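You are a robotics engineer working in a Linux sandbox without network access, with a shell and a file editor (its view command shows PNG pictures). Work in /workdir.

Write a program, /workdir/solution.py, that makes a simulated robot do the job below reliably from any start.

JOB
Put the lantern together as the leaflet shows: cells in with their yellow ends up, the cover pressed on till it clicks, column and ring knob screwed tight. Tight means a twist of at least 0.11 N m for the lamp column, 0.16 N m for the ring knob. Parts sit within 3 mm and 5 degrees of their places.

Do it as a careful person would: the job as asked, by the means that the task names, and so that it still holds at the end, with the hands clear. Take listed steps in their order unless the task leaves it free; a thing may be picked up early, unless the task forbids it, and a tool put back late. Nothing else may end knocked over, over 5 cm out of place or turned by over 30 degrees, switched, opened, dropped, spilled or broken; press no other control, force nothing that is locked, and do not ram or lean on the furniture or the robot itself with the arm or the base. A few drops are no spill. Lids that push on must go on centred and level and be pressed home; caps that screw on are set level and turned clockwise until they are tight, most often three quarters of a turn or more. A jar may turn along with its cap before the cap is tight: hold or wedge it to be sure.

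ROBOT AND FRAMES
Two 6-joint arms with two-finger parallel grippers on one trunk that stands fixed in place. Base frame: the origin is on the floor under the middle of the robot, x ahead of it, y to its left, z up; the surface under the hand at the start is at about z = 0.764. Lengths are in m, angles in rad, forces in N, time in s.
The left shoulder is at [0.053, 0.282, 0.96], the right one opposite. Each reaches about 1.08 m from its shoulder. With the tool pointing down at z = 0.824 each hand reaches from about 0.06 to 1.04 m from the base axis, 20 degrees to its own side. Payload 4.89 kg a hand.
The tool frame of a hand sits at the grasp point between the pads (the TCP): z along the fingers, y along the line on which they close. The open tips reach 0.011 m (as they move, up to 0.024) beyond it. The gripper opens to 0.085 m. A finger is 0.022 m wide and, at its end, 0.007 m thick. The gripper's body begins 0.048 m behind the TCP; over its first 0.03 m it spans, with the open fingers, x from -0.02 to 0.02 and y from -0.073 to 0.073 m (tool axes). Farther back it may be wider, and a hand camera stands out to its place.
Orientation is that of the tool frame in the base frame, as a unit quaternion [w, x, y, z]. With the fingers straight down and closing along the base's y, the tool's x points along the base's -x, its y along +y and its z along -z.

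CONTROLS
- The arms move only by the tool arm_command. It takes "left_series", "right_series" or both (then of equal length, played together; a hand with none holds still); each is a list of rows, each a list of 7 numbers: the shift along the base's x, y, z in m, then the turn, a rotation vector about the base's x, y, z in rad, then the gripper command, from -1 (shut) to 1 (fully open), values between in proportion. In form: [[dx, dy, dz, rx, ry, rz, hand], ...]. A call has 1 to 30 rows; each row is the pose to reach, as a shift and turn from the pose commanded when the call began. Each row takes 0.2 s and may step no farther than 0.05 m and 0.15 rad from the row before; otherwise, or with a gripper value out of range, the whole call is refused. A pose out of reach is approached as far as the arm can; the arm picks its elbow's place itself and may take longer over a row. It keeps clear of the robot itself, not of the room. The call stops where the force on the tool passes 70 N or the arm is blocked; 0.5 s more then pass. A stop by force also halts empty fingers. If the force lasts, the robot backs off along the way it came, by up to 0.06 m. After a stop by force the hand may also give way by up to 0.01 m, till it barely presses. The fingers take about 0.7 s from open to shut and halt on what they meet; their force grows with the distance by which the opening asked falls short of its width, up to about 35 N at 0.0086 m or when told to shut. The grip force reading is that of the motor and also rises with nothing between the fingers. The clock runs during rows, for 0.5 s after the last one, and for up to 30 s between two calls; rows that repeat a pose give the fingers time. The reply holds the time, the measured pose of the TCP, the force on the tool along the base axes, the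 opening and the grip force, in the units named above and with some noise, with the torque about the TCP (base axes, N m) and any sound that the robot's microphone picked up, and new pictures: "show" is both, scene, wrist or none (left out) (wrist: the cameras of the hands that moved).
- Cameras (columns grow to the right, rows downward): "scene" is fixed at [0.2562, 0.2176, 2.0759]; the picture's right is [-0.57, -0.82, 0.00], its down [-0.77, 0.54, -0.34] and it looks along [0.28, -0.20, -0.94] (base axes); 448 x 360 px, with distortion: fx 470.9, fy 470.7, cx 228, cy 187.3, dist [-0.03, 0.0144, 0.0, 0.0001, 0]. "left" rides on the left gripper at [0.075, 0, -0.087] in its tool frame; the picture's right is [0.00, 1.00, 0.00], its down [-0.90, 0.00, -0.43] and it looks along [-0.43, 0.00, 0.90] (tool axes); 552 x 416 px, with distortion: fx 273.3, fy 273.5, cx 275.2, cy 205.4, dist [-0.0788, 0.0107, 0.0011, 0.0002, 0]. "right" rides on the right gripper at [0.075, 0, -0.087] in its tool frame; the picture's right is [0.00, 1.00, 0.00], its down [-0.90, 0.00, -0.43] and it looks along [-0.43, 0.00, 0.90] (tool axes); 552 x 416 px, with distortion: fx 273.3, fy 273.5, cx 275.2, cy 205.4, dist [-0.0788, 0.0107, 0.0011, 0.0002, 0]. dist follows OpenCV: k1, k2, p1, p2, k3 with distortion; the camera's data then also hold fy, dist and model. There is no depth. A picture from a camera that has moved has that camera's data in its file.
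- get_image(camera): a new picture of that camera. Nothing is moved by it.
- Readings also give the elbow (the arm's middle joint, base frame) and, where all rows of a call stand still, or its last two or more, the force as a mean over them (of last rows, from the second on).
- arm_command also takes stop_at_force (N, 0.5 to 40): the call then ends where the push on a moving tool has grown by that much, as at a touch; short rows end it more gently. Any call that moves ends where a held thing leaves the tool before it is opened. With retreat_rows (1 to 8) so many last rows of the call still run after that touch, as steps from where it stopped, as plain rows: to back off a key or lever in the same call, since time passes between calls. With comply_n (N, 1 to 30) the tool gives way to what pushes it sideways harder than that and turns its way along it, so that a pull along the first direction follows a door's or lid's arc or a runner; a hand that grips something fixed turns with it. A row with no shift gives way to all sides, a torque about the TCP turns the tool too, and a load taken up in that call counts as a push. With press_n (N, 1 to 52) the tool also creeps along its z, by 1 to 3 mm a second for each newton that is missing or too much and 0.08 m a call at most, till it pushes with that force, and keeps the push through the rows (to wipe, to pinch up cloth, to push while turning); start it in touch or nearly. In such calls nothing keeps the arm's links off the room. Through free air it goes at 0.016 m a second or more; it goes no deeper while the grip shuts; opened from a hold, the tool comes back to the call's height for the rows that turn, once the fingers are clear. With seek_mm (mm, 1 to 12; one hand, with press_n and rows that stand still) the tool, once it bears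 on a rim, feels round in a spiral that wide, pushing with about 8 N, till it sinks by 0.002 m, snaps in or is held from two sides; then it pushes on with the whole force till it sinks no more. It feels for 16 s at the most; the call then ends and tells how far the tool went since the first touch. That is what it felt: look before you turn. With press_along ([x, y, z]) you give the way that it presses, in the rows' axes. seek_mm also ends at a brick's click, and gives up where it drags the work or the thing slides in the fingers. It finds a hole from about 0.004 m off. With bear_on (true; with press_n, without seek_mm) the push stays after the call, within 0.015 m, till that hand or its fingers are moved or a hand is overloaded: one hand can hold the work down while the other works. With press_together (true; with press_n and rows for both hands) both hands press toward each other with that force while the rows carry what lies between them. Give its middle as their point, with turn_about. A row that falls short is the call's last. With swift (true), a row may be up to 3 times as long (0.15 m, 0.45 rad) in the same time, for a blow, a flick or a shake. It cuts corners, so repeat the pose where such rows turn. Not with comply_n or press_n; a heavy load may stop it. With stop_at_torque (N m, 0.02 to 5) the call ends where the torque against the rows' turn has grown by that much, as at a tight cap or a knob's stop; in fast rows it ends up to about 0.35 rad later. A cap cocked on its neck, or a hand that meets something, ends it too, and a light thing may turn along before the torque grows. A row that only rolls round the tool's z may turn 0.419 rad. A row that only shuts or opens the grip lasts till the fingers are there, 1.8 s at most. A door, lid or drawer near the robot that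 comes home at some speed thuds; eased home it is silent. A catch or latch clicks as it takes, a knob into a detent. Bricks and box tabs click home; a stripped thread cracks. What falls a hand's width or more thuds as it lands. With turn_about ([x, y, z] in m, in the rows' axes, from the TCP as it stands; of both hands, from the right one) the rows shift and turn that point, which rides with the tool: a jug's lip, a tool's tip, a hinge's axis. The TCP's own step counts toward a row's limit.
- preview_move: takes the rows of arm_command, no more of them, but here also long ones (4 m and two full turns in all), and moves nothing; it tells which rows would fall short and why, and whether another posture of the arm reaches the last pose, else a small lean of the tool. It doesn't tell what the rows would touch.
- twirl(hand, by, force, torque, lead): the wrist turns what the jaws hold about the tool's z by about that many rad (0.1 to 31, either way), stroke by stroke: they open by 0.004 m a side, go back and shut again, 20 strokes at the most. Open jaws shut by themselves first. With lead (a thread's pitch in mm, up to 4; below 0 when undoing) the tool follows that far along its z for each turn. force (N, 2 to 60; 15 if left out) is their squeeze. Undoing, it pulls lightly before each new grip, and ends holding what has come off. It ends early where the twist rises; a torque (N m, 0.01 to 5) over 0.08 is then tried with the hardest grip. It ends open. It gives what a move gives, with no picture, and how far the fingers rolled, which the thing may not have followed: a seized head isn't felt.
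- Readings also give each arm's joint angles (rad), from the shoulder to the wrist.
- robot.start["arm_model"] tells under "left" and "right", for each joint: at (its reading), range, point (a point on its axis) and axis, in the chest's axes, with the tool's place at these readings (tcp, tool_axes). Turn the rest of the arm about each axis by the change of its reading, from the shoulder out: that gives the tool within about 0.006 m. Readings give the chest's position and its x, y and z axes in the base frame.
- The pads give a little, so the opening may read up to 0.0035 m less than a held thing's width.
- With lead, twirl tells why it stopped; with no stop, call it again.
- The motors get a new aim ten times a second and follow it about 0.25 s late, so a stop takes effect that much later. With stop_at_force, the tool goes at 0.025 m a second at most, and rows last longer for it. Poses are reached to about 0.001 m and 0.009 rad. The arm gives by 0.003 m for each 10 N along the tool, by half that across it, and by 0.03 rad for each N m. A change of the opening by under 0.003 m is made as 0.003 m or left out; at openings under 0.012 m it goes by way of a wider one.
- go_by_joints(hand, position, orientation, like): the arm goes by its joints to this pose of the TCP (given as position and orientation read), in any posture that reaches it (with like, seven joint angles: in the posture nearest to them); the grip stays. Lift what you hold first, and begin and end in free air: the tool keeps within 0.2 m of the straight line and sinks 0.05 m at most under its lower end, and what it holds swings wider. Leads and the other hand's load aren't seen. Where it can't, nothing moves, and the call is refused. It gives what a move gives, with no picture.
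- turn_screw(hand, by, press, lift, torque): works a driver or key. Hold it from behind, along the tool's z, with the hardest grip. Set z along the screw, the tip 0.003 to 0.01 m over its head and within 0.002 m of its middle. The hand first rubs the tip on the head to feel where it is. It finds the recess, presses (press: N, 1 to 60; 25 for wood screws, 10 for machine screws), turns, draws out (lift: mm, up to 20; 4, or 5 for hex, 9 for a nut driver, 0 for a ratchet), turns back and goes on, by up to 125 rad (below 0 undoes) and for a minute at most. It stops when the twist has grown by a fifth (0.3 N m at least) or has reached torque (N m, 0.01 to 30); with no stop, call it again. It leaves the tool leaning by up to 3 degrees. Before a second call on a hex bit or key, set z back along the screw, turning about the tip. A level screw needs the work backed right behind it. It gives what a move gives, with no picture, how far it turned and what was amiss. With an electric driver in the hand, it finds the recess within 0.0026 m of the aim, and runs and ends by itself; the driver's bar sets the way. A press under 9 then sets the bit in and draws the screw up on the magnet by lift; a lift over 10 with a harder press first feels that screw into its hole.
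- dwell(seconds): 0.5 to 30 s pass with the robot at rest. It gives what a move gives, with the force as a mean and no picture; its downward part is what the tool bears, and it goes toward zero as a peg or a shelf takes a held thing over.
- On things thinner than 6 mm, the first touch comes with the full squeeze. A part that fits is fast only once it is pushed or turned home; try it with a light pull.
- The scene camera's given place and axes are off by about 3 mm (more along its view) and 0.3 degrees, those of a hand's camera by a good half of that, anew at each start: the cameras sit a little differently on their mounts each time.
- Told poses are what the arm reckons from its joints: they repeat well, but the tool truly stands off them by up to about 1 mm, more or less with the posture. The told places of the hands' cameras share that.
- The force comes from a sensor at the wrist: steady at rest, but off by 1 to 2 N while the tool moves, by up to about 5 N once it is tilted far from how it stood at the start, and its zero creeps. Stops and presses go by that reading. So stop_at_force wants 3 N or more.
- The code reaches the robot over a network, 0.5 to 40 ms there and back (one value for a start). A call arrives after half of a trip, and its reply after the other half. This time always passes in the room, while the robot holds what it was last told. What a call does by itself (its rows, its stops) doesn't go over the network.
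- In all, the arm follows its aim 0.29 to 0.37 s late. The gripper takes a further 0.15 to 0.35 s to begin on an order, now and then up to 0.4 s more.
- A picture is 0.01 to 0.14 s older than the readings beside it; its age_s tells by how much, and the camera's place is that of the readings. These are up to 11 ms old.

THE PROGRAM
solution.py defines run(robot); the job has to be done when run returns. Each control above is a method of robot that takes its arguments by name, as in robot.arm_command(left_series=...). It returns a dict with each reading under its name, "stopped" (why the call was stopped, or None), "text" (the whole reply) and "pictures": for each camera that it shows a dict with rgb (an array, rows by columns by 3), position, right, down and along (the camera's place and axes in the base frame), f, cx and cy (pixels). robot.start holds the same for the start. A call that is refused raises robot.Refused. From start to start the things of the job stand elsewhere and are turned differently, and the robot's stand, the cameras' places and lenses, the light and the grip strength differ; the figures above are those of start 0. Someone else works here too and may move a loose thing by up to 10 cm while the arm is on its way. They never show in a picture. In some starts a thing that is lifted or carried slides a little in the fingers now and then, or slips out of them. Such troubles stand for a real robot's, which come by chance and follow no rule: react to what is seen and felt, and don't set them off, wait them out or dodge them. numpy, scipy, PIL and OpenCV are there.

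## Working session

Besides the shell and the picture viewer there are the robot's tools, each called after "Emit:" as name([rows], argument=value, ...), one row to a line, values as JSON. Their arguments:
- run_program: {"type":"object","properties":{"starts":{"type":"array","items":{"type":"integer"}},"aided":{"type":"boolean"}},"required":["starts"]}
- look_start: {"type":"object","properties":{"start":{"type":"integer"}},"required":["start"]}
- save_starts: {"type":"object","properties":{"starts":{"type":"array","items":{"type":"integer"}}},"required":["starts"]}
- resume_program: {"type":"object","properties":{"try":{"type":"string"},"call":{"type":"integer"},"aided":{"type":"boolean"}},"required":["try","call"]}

Start 0 reads:
clock: 0.0
left_position: [0.5861, 0.2596, 1.093]
left_orientation: [0.0, 0.0, 1.0, 0.0]
left_ft_force: [0.0, 0.0, 0.0]
left_ft_torque: [0.0, 0.0, 0.0]
left_finger_gap: 0.0851
left_gripper_force: 0.1
left_joint angles: [0.051, 0.105, 0.0, 1.588, 1.693, 1.571, 0.049]
left_elbow: [0.1041, 0.4111, 1.383]
right_position: [0.6124, -0.2535, 1.0813]
right_orientation: [0.0, 0.0, 1.0, 0.0]
right_ft_force: [0.0, 0.0, 0.0]
right_ft_torque: [0.0, 0.0, 0.0]
right_finger_gap: 0.0851
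right_gripper_force: 0.2
right_joint angles: [0.059, 0.173, 0.0, 1.539, 1.712, 1.571, 0.059]
right_elbow: [0.132, -0.409, 1.379]
chest position: [0.0, -0.0001, 0.9601]
chest axes: [[1.0, -0.0002, 0.0], [0.0002, 1.0, 0.0], [0.0, 0.0, 1.0]]
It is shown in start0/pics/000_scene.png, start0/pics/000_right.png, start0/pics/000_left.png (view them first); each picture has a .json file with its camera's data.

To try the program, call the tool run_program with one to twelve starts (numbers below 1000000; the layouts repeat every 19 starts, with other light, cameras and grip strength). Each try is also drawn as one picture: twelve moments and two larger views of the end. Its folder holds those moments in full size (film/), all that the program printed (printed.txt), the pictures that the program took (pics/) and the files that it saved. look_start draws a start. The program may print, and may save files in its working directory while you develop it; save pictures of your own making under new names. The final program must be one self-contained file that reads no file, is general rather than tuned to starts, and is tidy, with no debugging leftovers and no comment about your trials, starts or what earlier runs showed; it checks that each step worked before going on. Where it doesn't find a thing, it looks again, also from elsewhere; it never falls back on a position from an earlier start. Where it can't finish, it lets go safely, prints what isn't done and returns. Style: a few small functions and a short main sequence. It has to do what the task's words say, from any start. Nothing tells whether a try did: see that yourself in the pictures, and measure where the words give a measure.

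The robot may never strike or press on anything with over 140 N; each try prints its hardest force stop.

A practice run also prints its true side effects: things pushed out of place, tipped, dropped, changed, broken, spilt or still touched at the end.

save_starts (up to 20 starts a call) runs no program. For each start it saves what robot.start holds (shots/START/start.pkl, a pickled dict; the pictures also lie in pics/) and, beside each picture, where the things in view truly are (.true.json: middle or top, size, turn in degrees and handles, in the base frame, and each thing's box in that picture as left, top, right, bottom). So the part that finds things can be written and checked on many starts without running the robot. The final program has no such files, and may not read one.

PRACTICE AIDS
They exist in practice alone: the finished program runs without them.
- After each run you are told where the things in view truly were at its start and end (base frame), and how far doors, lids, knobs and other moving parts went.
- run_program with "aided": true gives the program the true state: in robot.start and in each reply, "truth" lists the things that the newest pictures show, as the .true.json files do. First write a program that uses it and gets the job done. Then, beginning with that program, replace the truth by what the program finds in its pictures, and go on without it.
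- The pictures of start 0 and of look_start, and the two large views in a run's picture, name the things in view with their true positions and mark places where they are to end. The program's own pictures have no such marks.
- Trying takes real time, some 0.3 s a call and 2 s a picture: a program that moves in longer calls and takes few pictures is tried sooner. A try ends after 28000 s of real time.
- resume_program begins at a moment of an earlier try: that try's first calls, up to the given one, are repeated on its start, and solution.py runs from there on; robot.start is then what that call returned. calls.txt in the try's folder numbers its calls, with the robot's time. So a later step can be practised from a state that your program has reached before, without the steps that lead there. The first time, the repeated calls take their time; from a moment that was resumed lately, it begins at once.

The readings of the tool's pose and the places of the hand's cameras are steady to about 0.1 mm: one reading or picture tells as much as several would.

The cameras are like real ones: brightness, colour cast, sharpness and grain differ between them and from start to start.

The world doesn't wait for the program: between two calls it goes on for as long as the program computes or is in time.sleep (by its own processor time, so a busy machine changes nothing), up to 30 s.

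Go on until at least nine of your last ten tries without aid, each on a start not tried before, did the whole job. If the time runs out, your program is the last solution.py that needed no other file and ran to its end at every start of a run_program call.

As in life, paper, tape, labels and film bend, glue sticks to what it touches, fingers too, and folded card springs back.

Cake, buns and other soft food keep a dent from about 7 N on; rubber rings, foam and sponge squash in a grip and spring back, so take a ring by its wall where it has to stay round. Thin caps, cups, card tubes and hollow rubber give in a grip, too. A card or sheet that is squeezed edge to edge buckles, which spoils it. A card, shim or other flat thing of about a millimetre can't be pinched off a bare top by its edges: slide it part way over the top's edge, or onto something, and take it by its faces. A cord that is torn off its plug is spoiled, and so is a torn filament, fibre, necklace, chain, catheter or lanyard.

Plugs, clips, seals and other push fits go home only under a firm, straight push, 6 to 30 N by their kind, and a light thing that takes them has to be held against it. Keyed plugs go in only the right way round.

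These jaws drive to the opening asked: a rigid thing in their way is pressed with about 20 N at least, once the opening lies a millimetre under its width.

```bash
cd /workdir; ls -laR . | head -50; cat start0/pics/*.json
```

```text
.:
total 16
drwxr-xr-x  4 agent agent 4096 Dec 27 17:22 .
drwxr-xr-x 22 root  root  4096 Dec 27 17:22 ..
drwxr-xr-x  2 agent agent 4096 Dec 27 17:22 pics
drwxr-xr-x  3 agent agent 4096 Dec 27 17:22 start0

./pics:
total 8
drwxr-xr-x 2 agent agent 4096 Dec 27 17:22 .
drwxr-xr-x 4 agent agent 4096 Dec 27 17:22 ..

./start0:
total 12
drwxr-xr-x 3 agent agent 4096 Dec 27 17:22 .
drwxr-xr-x 4 agent agent 4096 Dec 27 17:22 ..
drwxr-xr-x 2 agent agent 4096 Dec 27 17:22 pics

./start0/pics:
total 960
drwxr-xr-x 2 agent agent   4096 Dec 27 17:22 .
drwxr-xr-x 3 agent agent   4096 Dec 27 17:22 ..
-rw-r--r-- 1 agent agent    271 Jan  1  1970 000_left.json
-rw-r--r-- 1 agent agent 363116 Jan  1  1970 000_left.png
-rw-r--r-- 1 agent agent    275 Jan  1  1970 000_right.json
-rw-r--r-- 1 agent agent 322439 Jan  1  1970 000_right.png
-rw-r--r-- 1 agent agent    270 Jan  1  1970 000_scene.json
-rw-r--r-- 1 agent agent 273235 Jan  1  1970 000_scene.png
{"position": [0.5103, 0.2589, 1.181], "right": [0.0023, 1.0, 0.0002], "down": [0.902, -0.0023, 0.4316], "along": [0.4316, -0.0008, -0.902], "f": 273.3, "cx": 275.2, "cy": 205.4, "fy": 273.5, "dist": [-0.0788, 0.0107, 0.0011, 0.0002, 0], "model": "radial", "age_s": 0.027}{"position": [0.5378, -0.2535, 1.1686], "right": [0.0024, 1.0, 0.0004], "down": [0.9021, -0.0023, 0.4316], "along": [0.4316, -0.0007, -0.9021], "f": 273.3, "cx": 275.2, "cy": 205.4, "fy": 273.5, "dist": [-0.0788, 0.0107, 0.0011, 0.0002, 0], "model": "radial", "age_s": 0.041}{"position": [0.2562, 0.2176, 2.0759], "right": [-0.5732, -0.8194, 0.0],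 "down": [-0.7701, 0.5387, -0.3417], "along": [0.28, -0.1959, -0.9398], "f": 470.9, "cx": 228.0, "cy": 187.3, "fy": 470.7, "dist": [-0.03, 0.0144, 0.0, 0.0001, 0], "model": "radial", "age_s": 0.064}
```

View /workdir/start0/pics/000_scene.png

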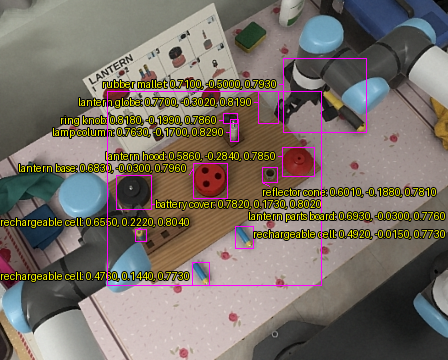

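View /workdir/start0/pics/000_right.png

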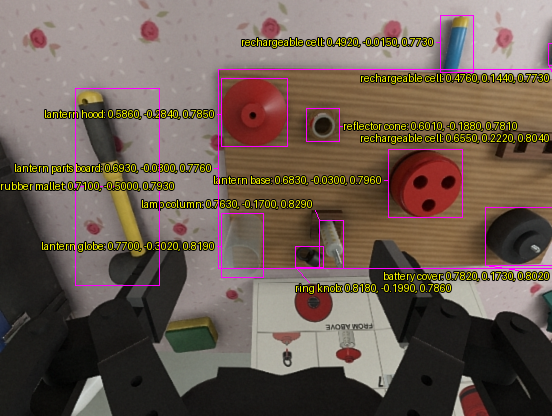

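View /workdir/start0/pics/000_left.png

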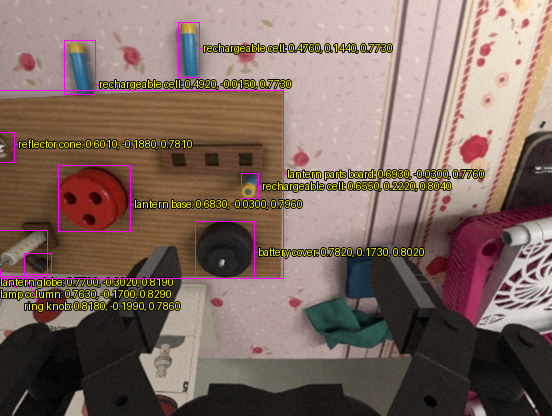

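Emit:
save_starts(starts=[0,1,2,3,4,5,6,7,8,9,10,11,12,13,14,15,16,17,18])

```text
shots/0: start.pkl, pics/000_scene.true.json, pics/000_right.true.json, pics/000_left.true.json
shots/1: start.pkl, pics/000_scene.true.json, pics/000_right.true.json, pics/000_left.true.json
shots/2: start.pkl, pics/000_scene.true.json, pics/000_right.true.json, pics/000_left.true.json
shots/3: start.pkl, pics/000_scene.true.json, pics/000_right.true.json, pics/000_left.true.json
shots/4: start.pkl, pics/000_scene.true.json, pics/000_right.true.json, pics/000_left.true.json
shots/5: start.pkl, pics/000_scene.true.json, pics/000_right.true.json, pics/000_left.true.json
shots/6: start.pkl, pics/000_scene.true.json, pics/000_right.true.json, pics/000_left.true.json
shots/7: start.pkl, pics/000_scene.true.json, pics/000_right.true.json, pics/000_left.true.json
shots/8: start.pkl, pics/000_scene.true.json, pics/000_right.true.json, pics/000_left.true.json
shots/9: start.pkl, pics/000_scene.true.json, pics/000_right.true.json, pics/000_left.true.json
shots/10: start.pkl, pics/000_scene.true.json, pics/000_right.true.json, pics/000_left.true.json
shots/11: start.pkl, pics/000_scene.true.json, pics/000_right.true.json, pics/000_left.true.json
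shots/12: start.pkl, pics/000_scene.true.json, pics/000_right.true.json, pics/000_left.true.json
shots/13: start.pkl, pics/000_scene.true.json, pics/000_right.true.json, pics/000_left.true.json
shots/14: start.pkl, pics/000_scene.true.json, pics/000_right.true.json, pics/000_left.true.json
shots/15: start.pkl, pics/000_scene.true.json, pics/000_right.true.json, pics/000_left.true.json
shots/16: start.pkl, pics/000_scene.true.json, pics/000_right.true.json, pics/000_left.true.json
shots/17: start.pkl, pics/000_scene.true.json, pics/000_right.true.json, pics/000_left.true.json
shots/18: start.pkl, pics/000_scene.true.json, pics/000_right.true.json, pics/000_left.true.json
```

```bash
cd /workdir; ls -R shots | head -40; nproc; free -g; python3 -c "import numpy,scipy,cv2,PIL,sys;print(sys.version,numpy.__version__,scipy.__version__,cv2.__version__)"; pip list 2>/dev/null
```

```text
shots:
0
1
10
11
12
13
14
15
16
17
18
2
3
4
5
6
7
8
9

shots/0:
pics
start.pkl

shots/0/pics:
000_left.json
000_left.png
000_left.true.json
000_right.json
000_right.png
000_right.true.json
000_scene.json
000_scene.png
000_scene.true.json

shots/1:
pics
start.pkl

2
               total        used        free      shared  buff/cache   available
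Mem:               3           0           3           0           0           3
Swap:              0           0           0
3.13.15 (main, Aug  5 2026, 12:25:43) [GCC 15.3.0] 2.3.5 1.16.1 4.12.0
```

```bash
cd /workdir; cat shots/0/pics/000_scene.true.json; echo; python3 -c "
import pickle
d=pickle.load(open('shots/0/start.pkl','rb'))
for k,v in d.items():
    if k=='pictures':
        for c,p in v.items(): print(c,{a:(b if a!='rgb' else b.shape) for a,b in p.items()})
    else: print(k,repr(v))
"
```

```text
{"time_s": 0.0, "things": [{"name": "rechargeable cell", "centre": [0.655, 0.222, 0.804], "size": [0.018, 0.018, 0.065], "yaw": -17.0, "tilt": 0, "foot_top_z": [0.772, 0.837], "box": [135, 229, 146, 241]}, {"name": "rechargeable cell", "centre": [0.492, -0.015, 0.773], "size": [0.018, 0.018, 0.065], "yaw": 89.0, "tilt": 90, "foot_top_z": [0.762, 0.784], "box": [235, 226, 253, 248]}, {"name": "rechargeable cell", "centre": [0.476, 0.144, 0.773], "size": [0.018, 0.018, 0.065], "yaw": 89.0, "tilt": 90, "foot_top_z": [0.762, 0.784], "box": [192, 262, 209, 285]}, {"name": "reflector cone", "centre": [0.601, -0.188, 0.781], "size": [0.043, 0.043, 0.018], "yaw": 16.0, "tilt": 0, "foot_top_z": [0.772, 0.79], "box": [262, 167, 277, 182]}, {"name": "lantern globe", "centre": [0.77, -0.302, 0.819], "size": [0.056, 0.056, 0.095], "yaw": -84.0, "tilt": 0, "foot_top_z": [0.772, 0.867], "box": [258, 91, 278, 123]}, {"name": "lantern hood", "centre": [0.586, -0.284, 0.785], "size": [0.09, 0.09, 0.026], "yaw": -77.0, "tilt": 0, "foot_top_z": [0.772, 0.798], "box": [282, 147, 314, 176]}, {"name": "battery cover", "centre": [0.782, 0.173, 0.802], "size": [0.096, 0.096, 0.061], "yaw": -64.0, "tilt": 0, "foot_top_z": [0.772, 0.833], "box": [116, 175, 151, 209]}, {"name": "lamp column",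 "centre": [0.763, -0.17, 0.829], "size": [0.024, 0.024, 0.114], "yaw": -90.0, "tilt": 0, "foot_top_z": [0.772, 0.886], "box": [230, 119, 238, 141]}, {"name": "ring knob", "centre": [0.818, -0.199, 0.786], "size": [0.032, 0.028, 0.045], "yaw": -32.0, "tilt": 90, "foot_top_z": [0.772, 0.8], "box": [223, 113, 237, 123]}, {"name": "lantern base", "centre": [0.683, -0.03, 0.796], "size": [0.096, 0.096, 0.048], "yaw": -90.0, "tilt": 0, "foot_top_z": [0.772, 0.82], "box": [193, 163, 227, 198]}, {"name": "lantern parts board", "centre": [0.693, -0.03, 0.776], "size": [0.6, 0.33, 0.024], "yaw": -90.0, "tilt": 0, "foot_top_z": [0.764, 0.788], "box": [107, 91, 321, 285]}, {"name": "rubber mallet", "centre": [0.71, -0.5, 0.793], "size": [0.319, 0.101, 0.058], "yaw": 6.0, "tilt": 0, "foot_top_z": [0.764, 0.822], "handles": [[0.61, -0.511, 0.779]], "box": [283, 58, 366, 132]}]}
stopped None
text 'clock: 0.0\nleft_position: [0.5861, 0.2596, 1.093]\nleft_orientation: [0.0, 0.0, 1.0, 0.0]\nleft_ft_force: [0.0, 0.0, 0.0]\nleft_ft_torque: [0.0, 0.0, 0.0]\nleft_finger_gap: 0.0851\nleft_gripper_force: 0.1\nleft_joint angles: [0.051, 0.105, 0.0, 1.588, 1.693, 1.571, 0.049]\nleft_elbow: [0.1041, 0.4111, 1.383]\nright_position: [0.6124, -0.2535, 1.0813]\nright_orientation: [0.0, 0.0, 1.0, 0.0]\nright_ft_force: [0.0, 0.0, 0.0]\nright_ft_torque: [0.0, 0.0, 0.0]\nright_finger_gap: 0.0851\nright_gripper_force: 0.2\nright_joint angles: [0.059, 0.173, 0.0, 1.539, 1.712, 1.571, 0.059]\nright_elbow: [0.132, -0.409, 1.379]\nchest position: [0.0, -0.0001, 0.9601]\nchest axes: [[1.0, -0.0002, 0.0], [0.0002, 1.0, 0.0], [0.0, 0.0, 1.0]]'
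clock 0.0
left_position [0.5861, 0.2596, 1.093]
left_orientation [0.0, 0.0, 1.0, 0.0]
left_ft_force [0.0, 0.0, 0.0]
left_ft_torque [0.0, 0.0, 0.0]
left_finger_gap 0.0851
left_gripper_force 0.1
left_joint angles [0.051, 0.105, 0.0, 1.588, 1.693, 1.571, 0.049]
left_elbow [0.1041, 0.4111, 1.383]
right_position [0.6124, -0.2535, 1.0813]
right_orientation [0.0, 0.0, 1.0, 0.0]
right_ft_force [0.0, 0.0, 0.0]
right_ft_torque [0.0, 0.0, 0.0]
right_finger_gap 0.0851
right_gripper_force 0.2
right_joint angles [0.059, 0.173, 0.0, 1.539, 1.712, 1.571, 0.059]
right_elbow [0.132, -0.409, 1.379]
chest position [0.0, -0.0001, 0.9601]
chest axes [[1.0, -0.0002, 0.0], [0.0002, 1.0, 0.0], [0.0, 0.0, 1.0]]
scene {'position': array([0.2562, 0.2176, 2.0759]), 'right': array([-0.5732, -0.8194,  0.    ]), 'down': array([-0.7701,  0.5387, -0.3417]), 'along': array([ 0.28  , -0.1959, -0.9398]), 'f': 470.9, 'cx': 228.0, 'cy': 187.3, 'fy': 470.7, 'dist': array([-0.03  ,  0.0144,  0.    ,  0.0001,  0.    ]), 'model': 'radial', 'age_s': 0.064, 'rgb': (360, 448, 3)}
right {'position': array([ 0.5378, -0.2535,  1.1686]), 'right': array([2.4e-03, 1.0e+00, 4.0e-04]), 'down': array([ 0.9021, -0.0023,  0.4316]), 'along': array([ 4.316e-01, -7.000e-04, -9.021e-01]), 'f': 273.3, 'cx': 275.2, 'cy': 205.4, 'fy': 273.5, 'dist': array([-0.0788,  0.0107,  0.0011,  0.0002,  0.    ]), 'model': 'radial', 'age_s': 0.041, 'rgb': (416, 552, 3)}
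left {'position': array([0.5103, 0.2589, 1.181 ]), 'right': array([2.3e-03, 1.0e+00, 2.0e-04]), 'down': array([ 0.902 , -0.0023,  0.4316]), 'along': array([ 4.316e-01, -8.000e-04, -9.020e-01]), 'f': 273.3, 'cx': 275.2, 'cy': 205.4, 'fy': 273.5, 'dist': array([-0.0788,  0.0107,  0.0011,  0.0002,  0.    ]), 'model': 'radial', 'age_s': 0.027, 'rgb': (416, 552, 3)}
arm_model {'left': {'at': [0.04974, 0.1042, 0.0, 1.58825, 1.69279, 1.57027, 0.04974], 'range': [[-2.96706, 2.96706], [-1.65806, 1.95477], [0.0, 0.0], [0.03491, 2.86234], [-1.15192, 4.76475], [-2.96706, 2.96706], [-3.05433, 3.05433]], 'point': [[0.06, 0.42, 0.0], [0.0531, 0.2822, 0.0], [0.0531, 0.2822, 0.0], [0.1038, 0.4108, 0.4227], [0.4924, 0.3914, 0.3752], [0.4861, 0.2646, 0.3752], [0.586, 0.2596, 0.2752]], 'axis': [[0.0, 0.0, -1.0], [0.0498, 0.9988, 0.0], [0.0, 0.0, 0.0], [0.0498, 0.9988, 0.0], [-0.0498, -0.9988, 0.0], [0.9988, -0.0498, 0.0004], [-0.0004, 0.0005, 1.0]], 'slides': [False, False, False, False, False, False, False], 'tcp': [0.5861, 0.2595, 0.1331], 'tool_axes': [[-1.0, 0.0001, -0.0004], [0.0001, 1.0, -0.0005], [0.0004, -0.0005, -1.0]]}, 'right': {'at': [0.05864, 0.17279, 0.0, 1.53955, 1.71269, 1.5708, 0.05882], 'range': [[-2.96706, 2.96706], [-1.65806, 1.95477], [0.0, 0.0], [0.03491, 2.86234], [-1.15192, 4.76475], [-2.96706, 2.96706], [-3.05433, 3.05433]], 'point': [[0.06, -0.42, 0.0], [0.0519, -0.2822, 0.0], [0.0519, -0.2822, 0.0], [0.1326, -0.4087, 0.4187], [0.52, -0.386, 0.3634], [0.5125, -0.2592, 0.3634], [0.6124, -0.2534, 0.2634]], 'axis': [[0.0, 0.0, 1.0], [-0.0585, 0.9983, 0.0], [0.0, 0.0, 0.0], [-0.0585, 0.9983, 0.0], [0.0585, -0.9983, 0.0], [-0.9983, -0.0585, -0.0003], [0.0003, 0.0, -1.0]], 'slides': [False, False, False, False, False, False, False], 'tcp': [0.6124, -0.2534, 0.1214], 'tool_axes':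 [[-1.0, 0.0002, -0.0003], [0.0002, 1.0, 0.0], [0.0003, 0.0, -1.0]]}}
```

```bash
cd /workdir; mkdir -p tmp; python3 -c "
from PIL import Image
for g in range(0,19,6):
    M=Image.new('RGB',(448*3*1,360*2))
    for i,s in enumerate(range(g,min(g+6,19))):
        M.paste(Image.open(f'shots/{s}/pics/000_scene.png'),(448*(i%3),360*(i//3)))
    M.save(f'tmp/sc{g}.png')
"
```

```text
(no output)
```

View /workdir/tmp/sc0.png

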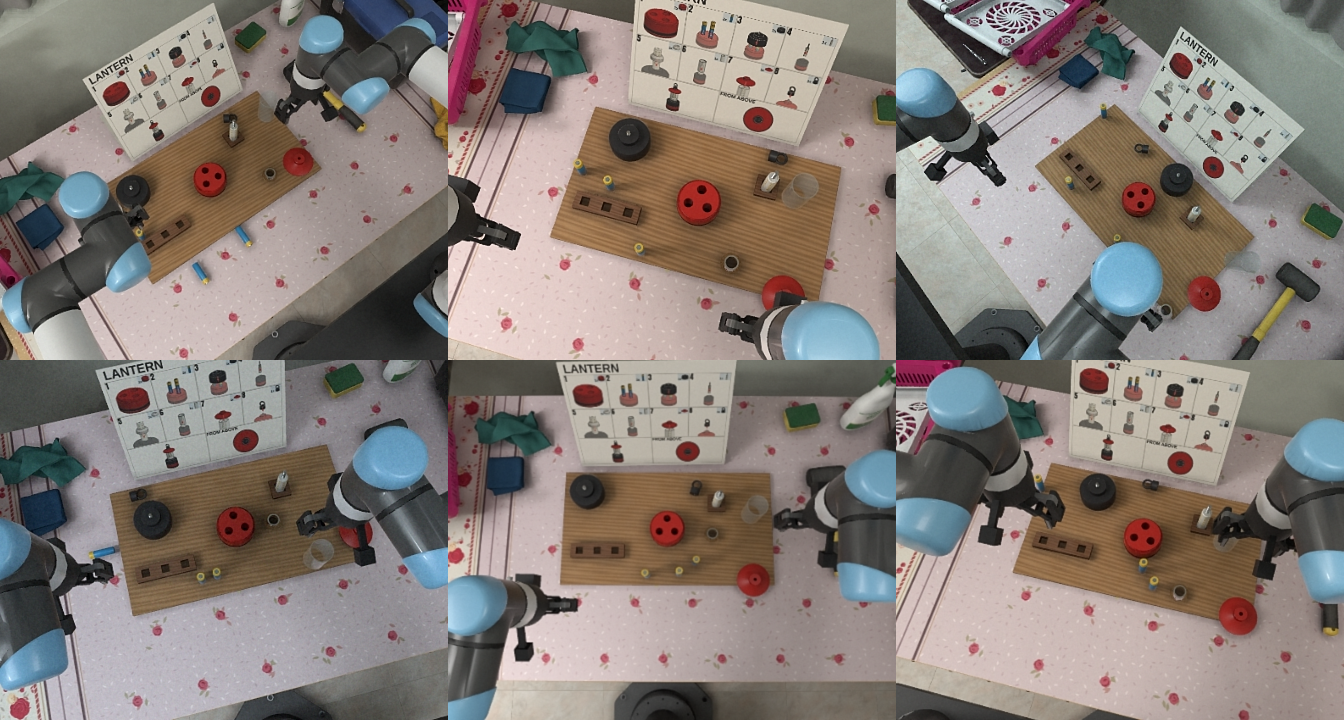

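View /workdir/tmp/sc6.png

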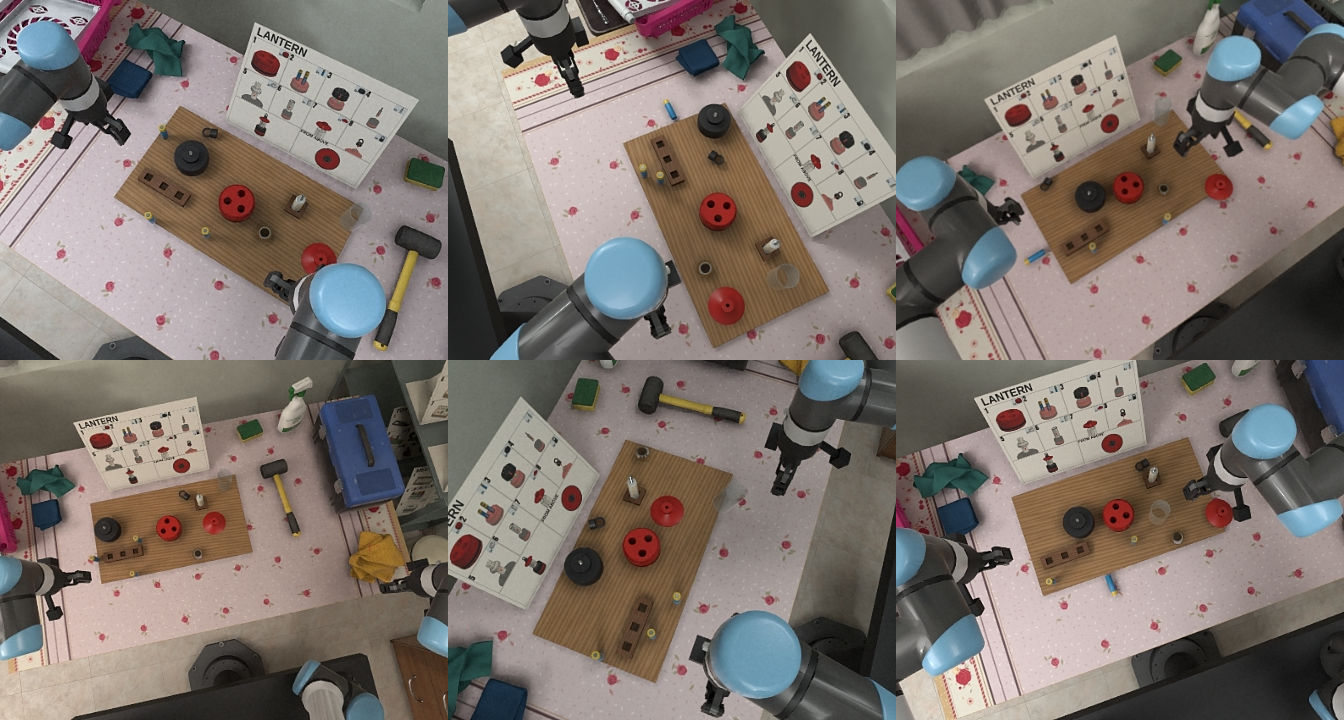

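View /workdir/tmp/sc12.png

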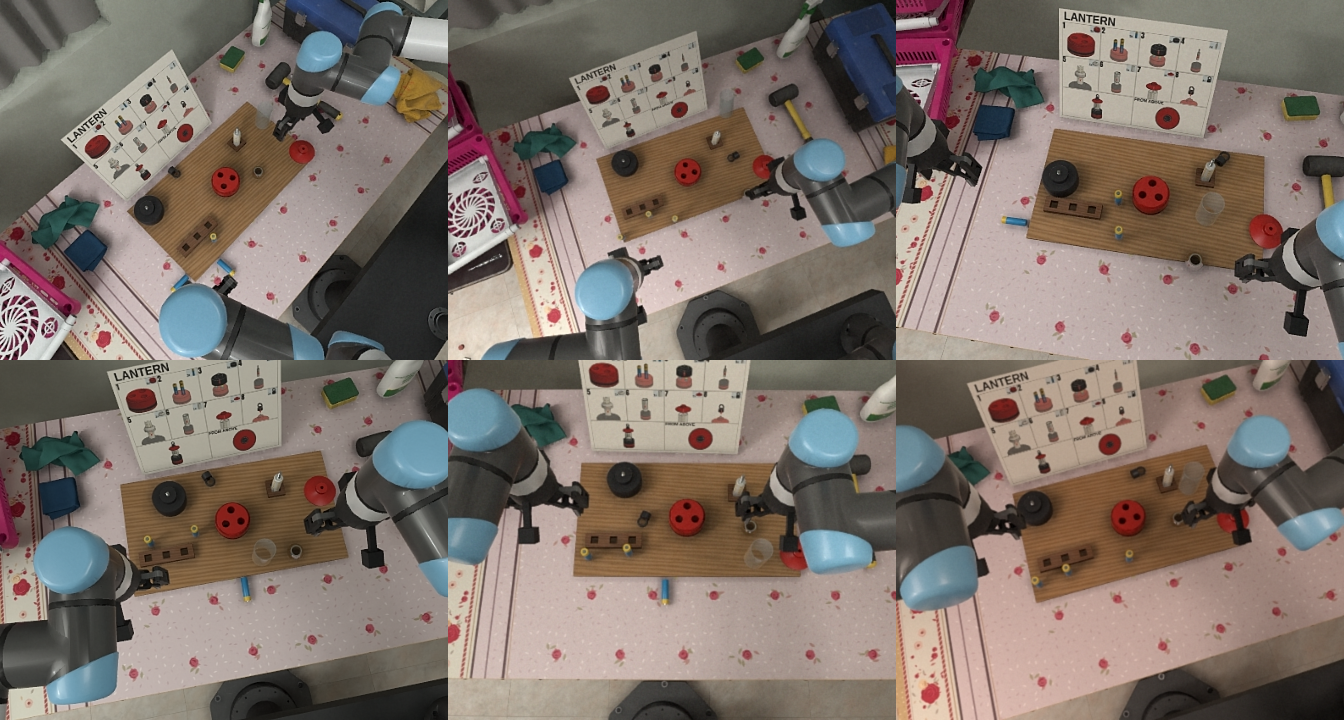

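```bash
cd /workdir; cat > tmp/truths.py <<'E'
import json,pickle,glob
for s in range(19):
    d=pickle.load(open(f'shots/{s}/start.pkl','rb'))
    T={}
    for c in ['scene','left','right']:
        for t in json.load(open(f'shots/{s}/pics/000_{c}.true.json'))['things']:
            T[(t['name'],tuple(t['centre']))]=t
    print('---',s,'L',d['left_position'],d['left_orientation'],'R',d['right_position'],d['right_orientation'],'chest',d['chest position'])
    print('; '.join(f"{k[0].split()[-1]} {t['centre'][0]:.3f},{t['centre'][1]:.3f},{t['centre'][2]:.3f} y{t['yaw']:.0f}"+(f" t{t['tilt']}" if t['tilt'] else '') for k,t in sorted(T.items())))
E
python3 tmp/truths.py
```

```text
--- 0 L [0.5861, 0.2596, 1.093] [0.0, 0.0, 1.0, 0.0] R [0.6124, -0.2535, 1.0813] [0.0, 0.0, 1.0, 0.0] chest [0.0, -0.0001, 0.9601]
cover 0.782,0.173,0.802 y-64; column 0.763,-0.170,0.829 y-90; base 0.683,-0.030,0.796 y-90; globe 0.770,-0.302,0.819 y-84; hood 0.586,-0.284,0.785 y-77; board 0.693,-0.030,0.776 y-90; cell 0.476,0.144,0.773 y89 t90; cell 0.492,-0.015,0.773 y89 t90; cell 0.655,0.222,0.804 y-17; cone 0.601,-0.188,0.781 y16; knob 0.818,-0.199,0.786 y-32 t90; mallet 0.710,-0.500,0.793 y6
--- 1 L [0.5748, 0.3195, 1.0916] [0.0, -0.001, 1.0, 0.0] R [0.5456, -0.1277, 1.0667] [0.0, 0.0, 1.0, 0.001] chest [0.0, -0.0, 0.9601]
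cover 0.890,0.210,0.802 y-109; column 0.863,-0.120,0.829 y-90; base 0.783,0.020,0.796 y-90; globe 0.857,-0.185,0.819 y-177; hood 0.634,-0.205,0.785 y-110; board 0.793,0.020,0.776 y-90; cell 0.649,0.115,0.804 y75; cell 0.772,0.221,0.804 y48; cell 0.791,0.295,0.804 y-34; cone 0.675,-0.080,0.781 y-90; knob 0.936,-0.132,0.786 y-3 t90
--- 2 L [0.5256, 0.1959, 1.0492] [0.001, -0.001, 1.0, -0.001] R [0.5654, -0.2145, 1.1088] [0.0, 0.0, 1.0, 0.0] chest [0.0, 0.0, 0.96]
cover 0.910,-0.059,0.802 y-170; column 0.863,-0.170,0.829 y-90; base 0.783,-0.030,0.796 y-90; globe 0.862,-0.346,0.817 y-141 t15; hood 0.737,-0.341,0.784 y-101 t8; board 0.793,-0.030,0.776 y-90; cell 0.658,-0.078,0.804 y-49; cell 0.668,0.139,0.804 y-5; cell 0.901,0.256,0.804 y84; cone 0.629,-0.299,0.781 y-104; knob 0.905,0.087,0.786 y-142 t90
--- 3 L [0.6225, 0.3414, 1.0697] [0.001, 0.0, 1.0, 0.0] R [0.6153, -0.1291, 1.0801] [0.0, 0.0, 1.0, 0.001] chest [0.0001, -0.0001, 0.96]Traceback (most recent call last):
  File "/workdir/tmp/truths.py", line 9, in <module>
    print('; '.join(f"{k[0].split()[-1]} {t['centre'][0]:.3f},{t['centre'][1]:.3f},{t['centre'][2]:.3f} y{t['yaw']:.0f}"+(f" t{t['tilt']}" if t['tilt'] else '') for k,t in sorted(T.items())))
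          ~~~~~~~~~^^^^^^^^^^^^^^^^^^^^^^^^^^^^^^^^^^^^^^^^^^^^^^^^^^^^^^^^^^^^^^^^^^^^^^^^^^^^^^^^^^^^^^^^^^^^^^^^^^^^^^^^^^^^^^^^^^^^^^^^^^^^^^^^^^^^^^^^^^^^^^^^^^^^^^^^^^^^^^^^^^^^^^^^^^^
  File "/workdir/tmp/truths.py", line 9, in <genexpr>
    print('; '.join(f"{k[0].split()[-1]} {t['centre'][0]:.3f},{t['centre'][1]:.3f},{t['centre'][2]:.3f} y{t['yaw']:.0f}"+(f" t{t['tilt']}" if t['tilt'] else '') for k,t in sorted(T.items())))
                                                                                                          ~^^^^^^^
KeyError: 'yaw'
```

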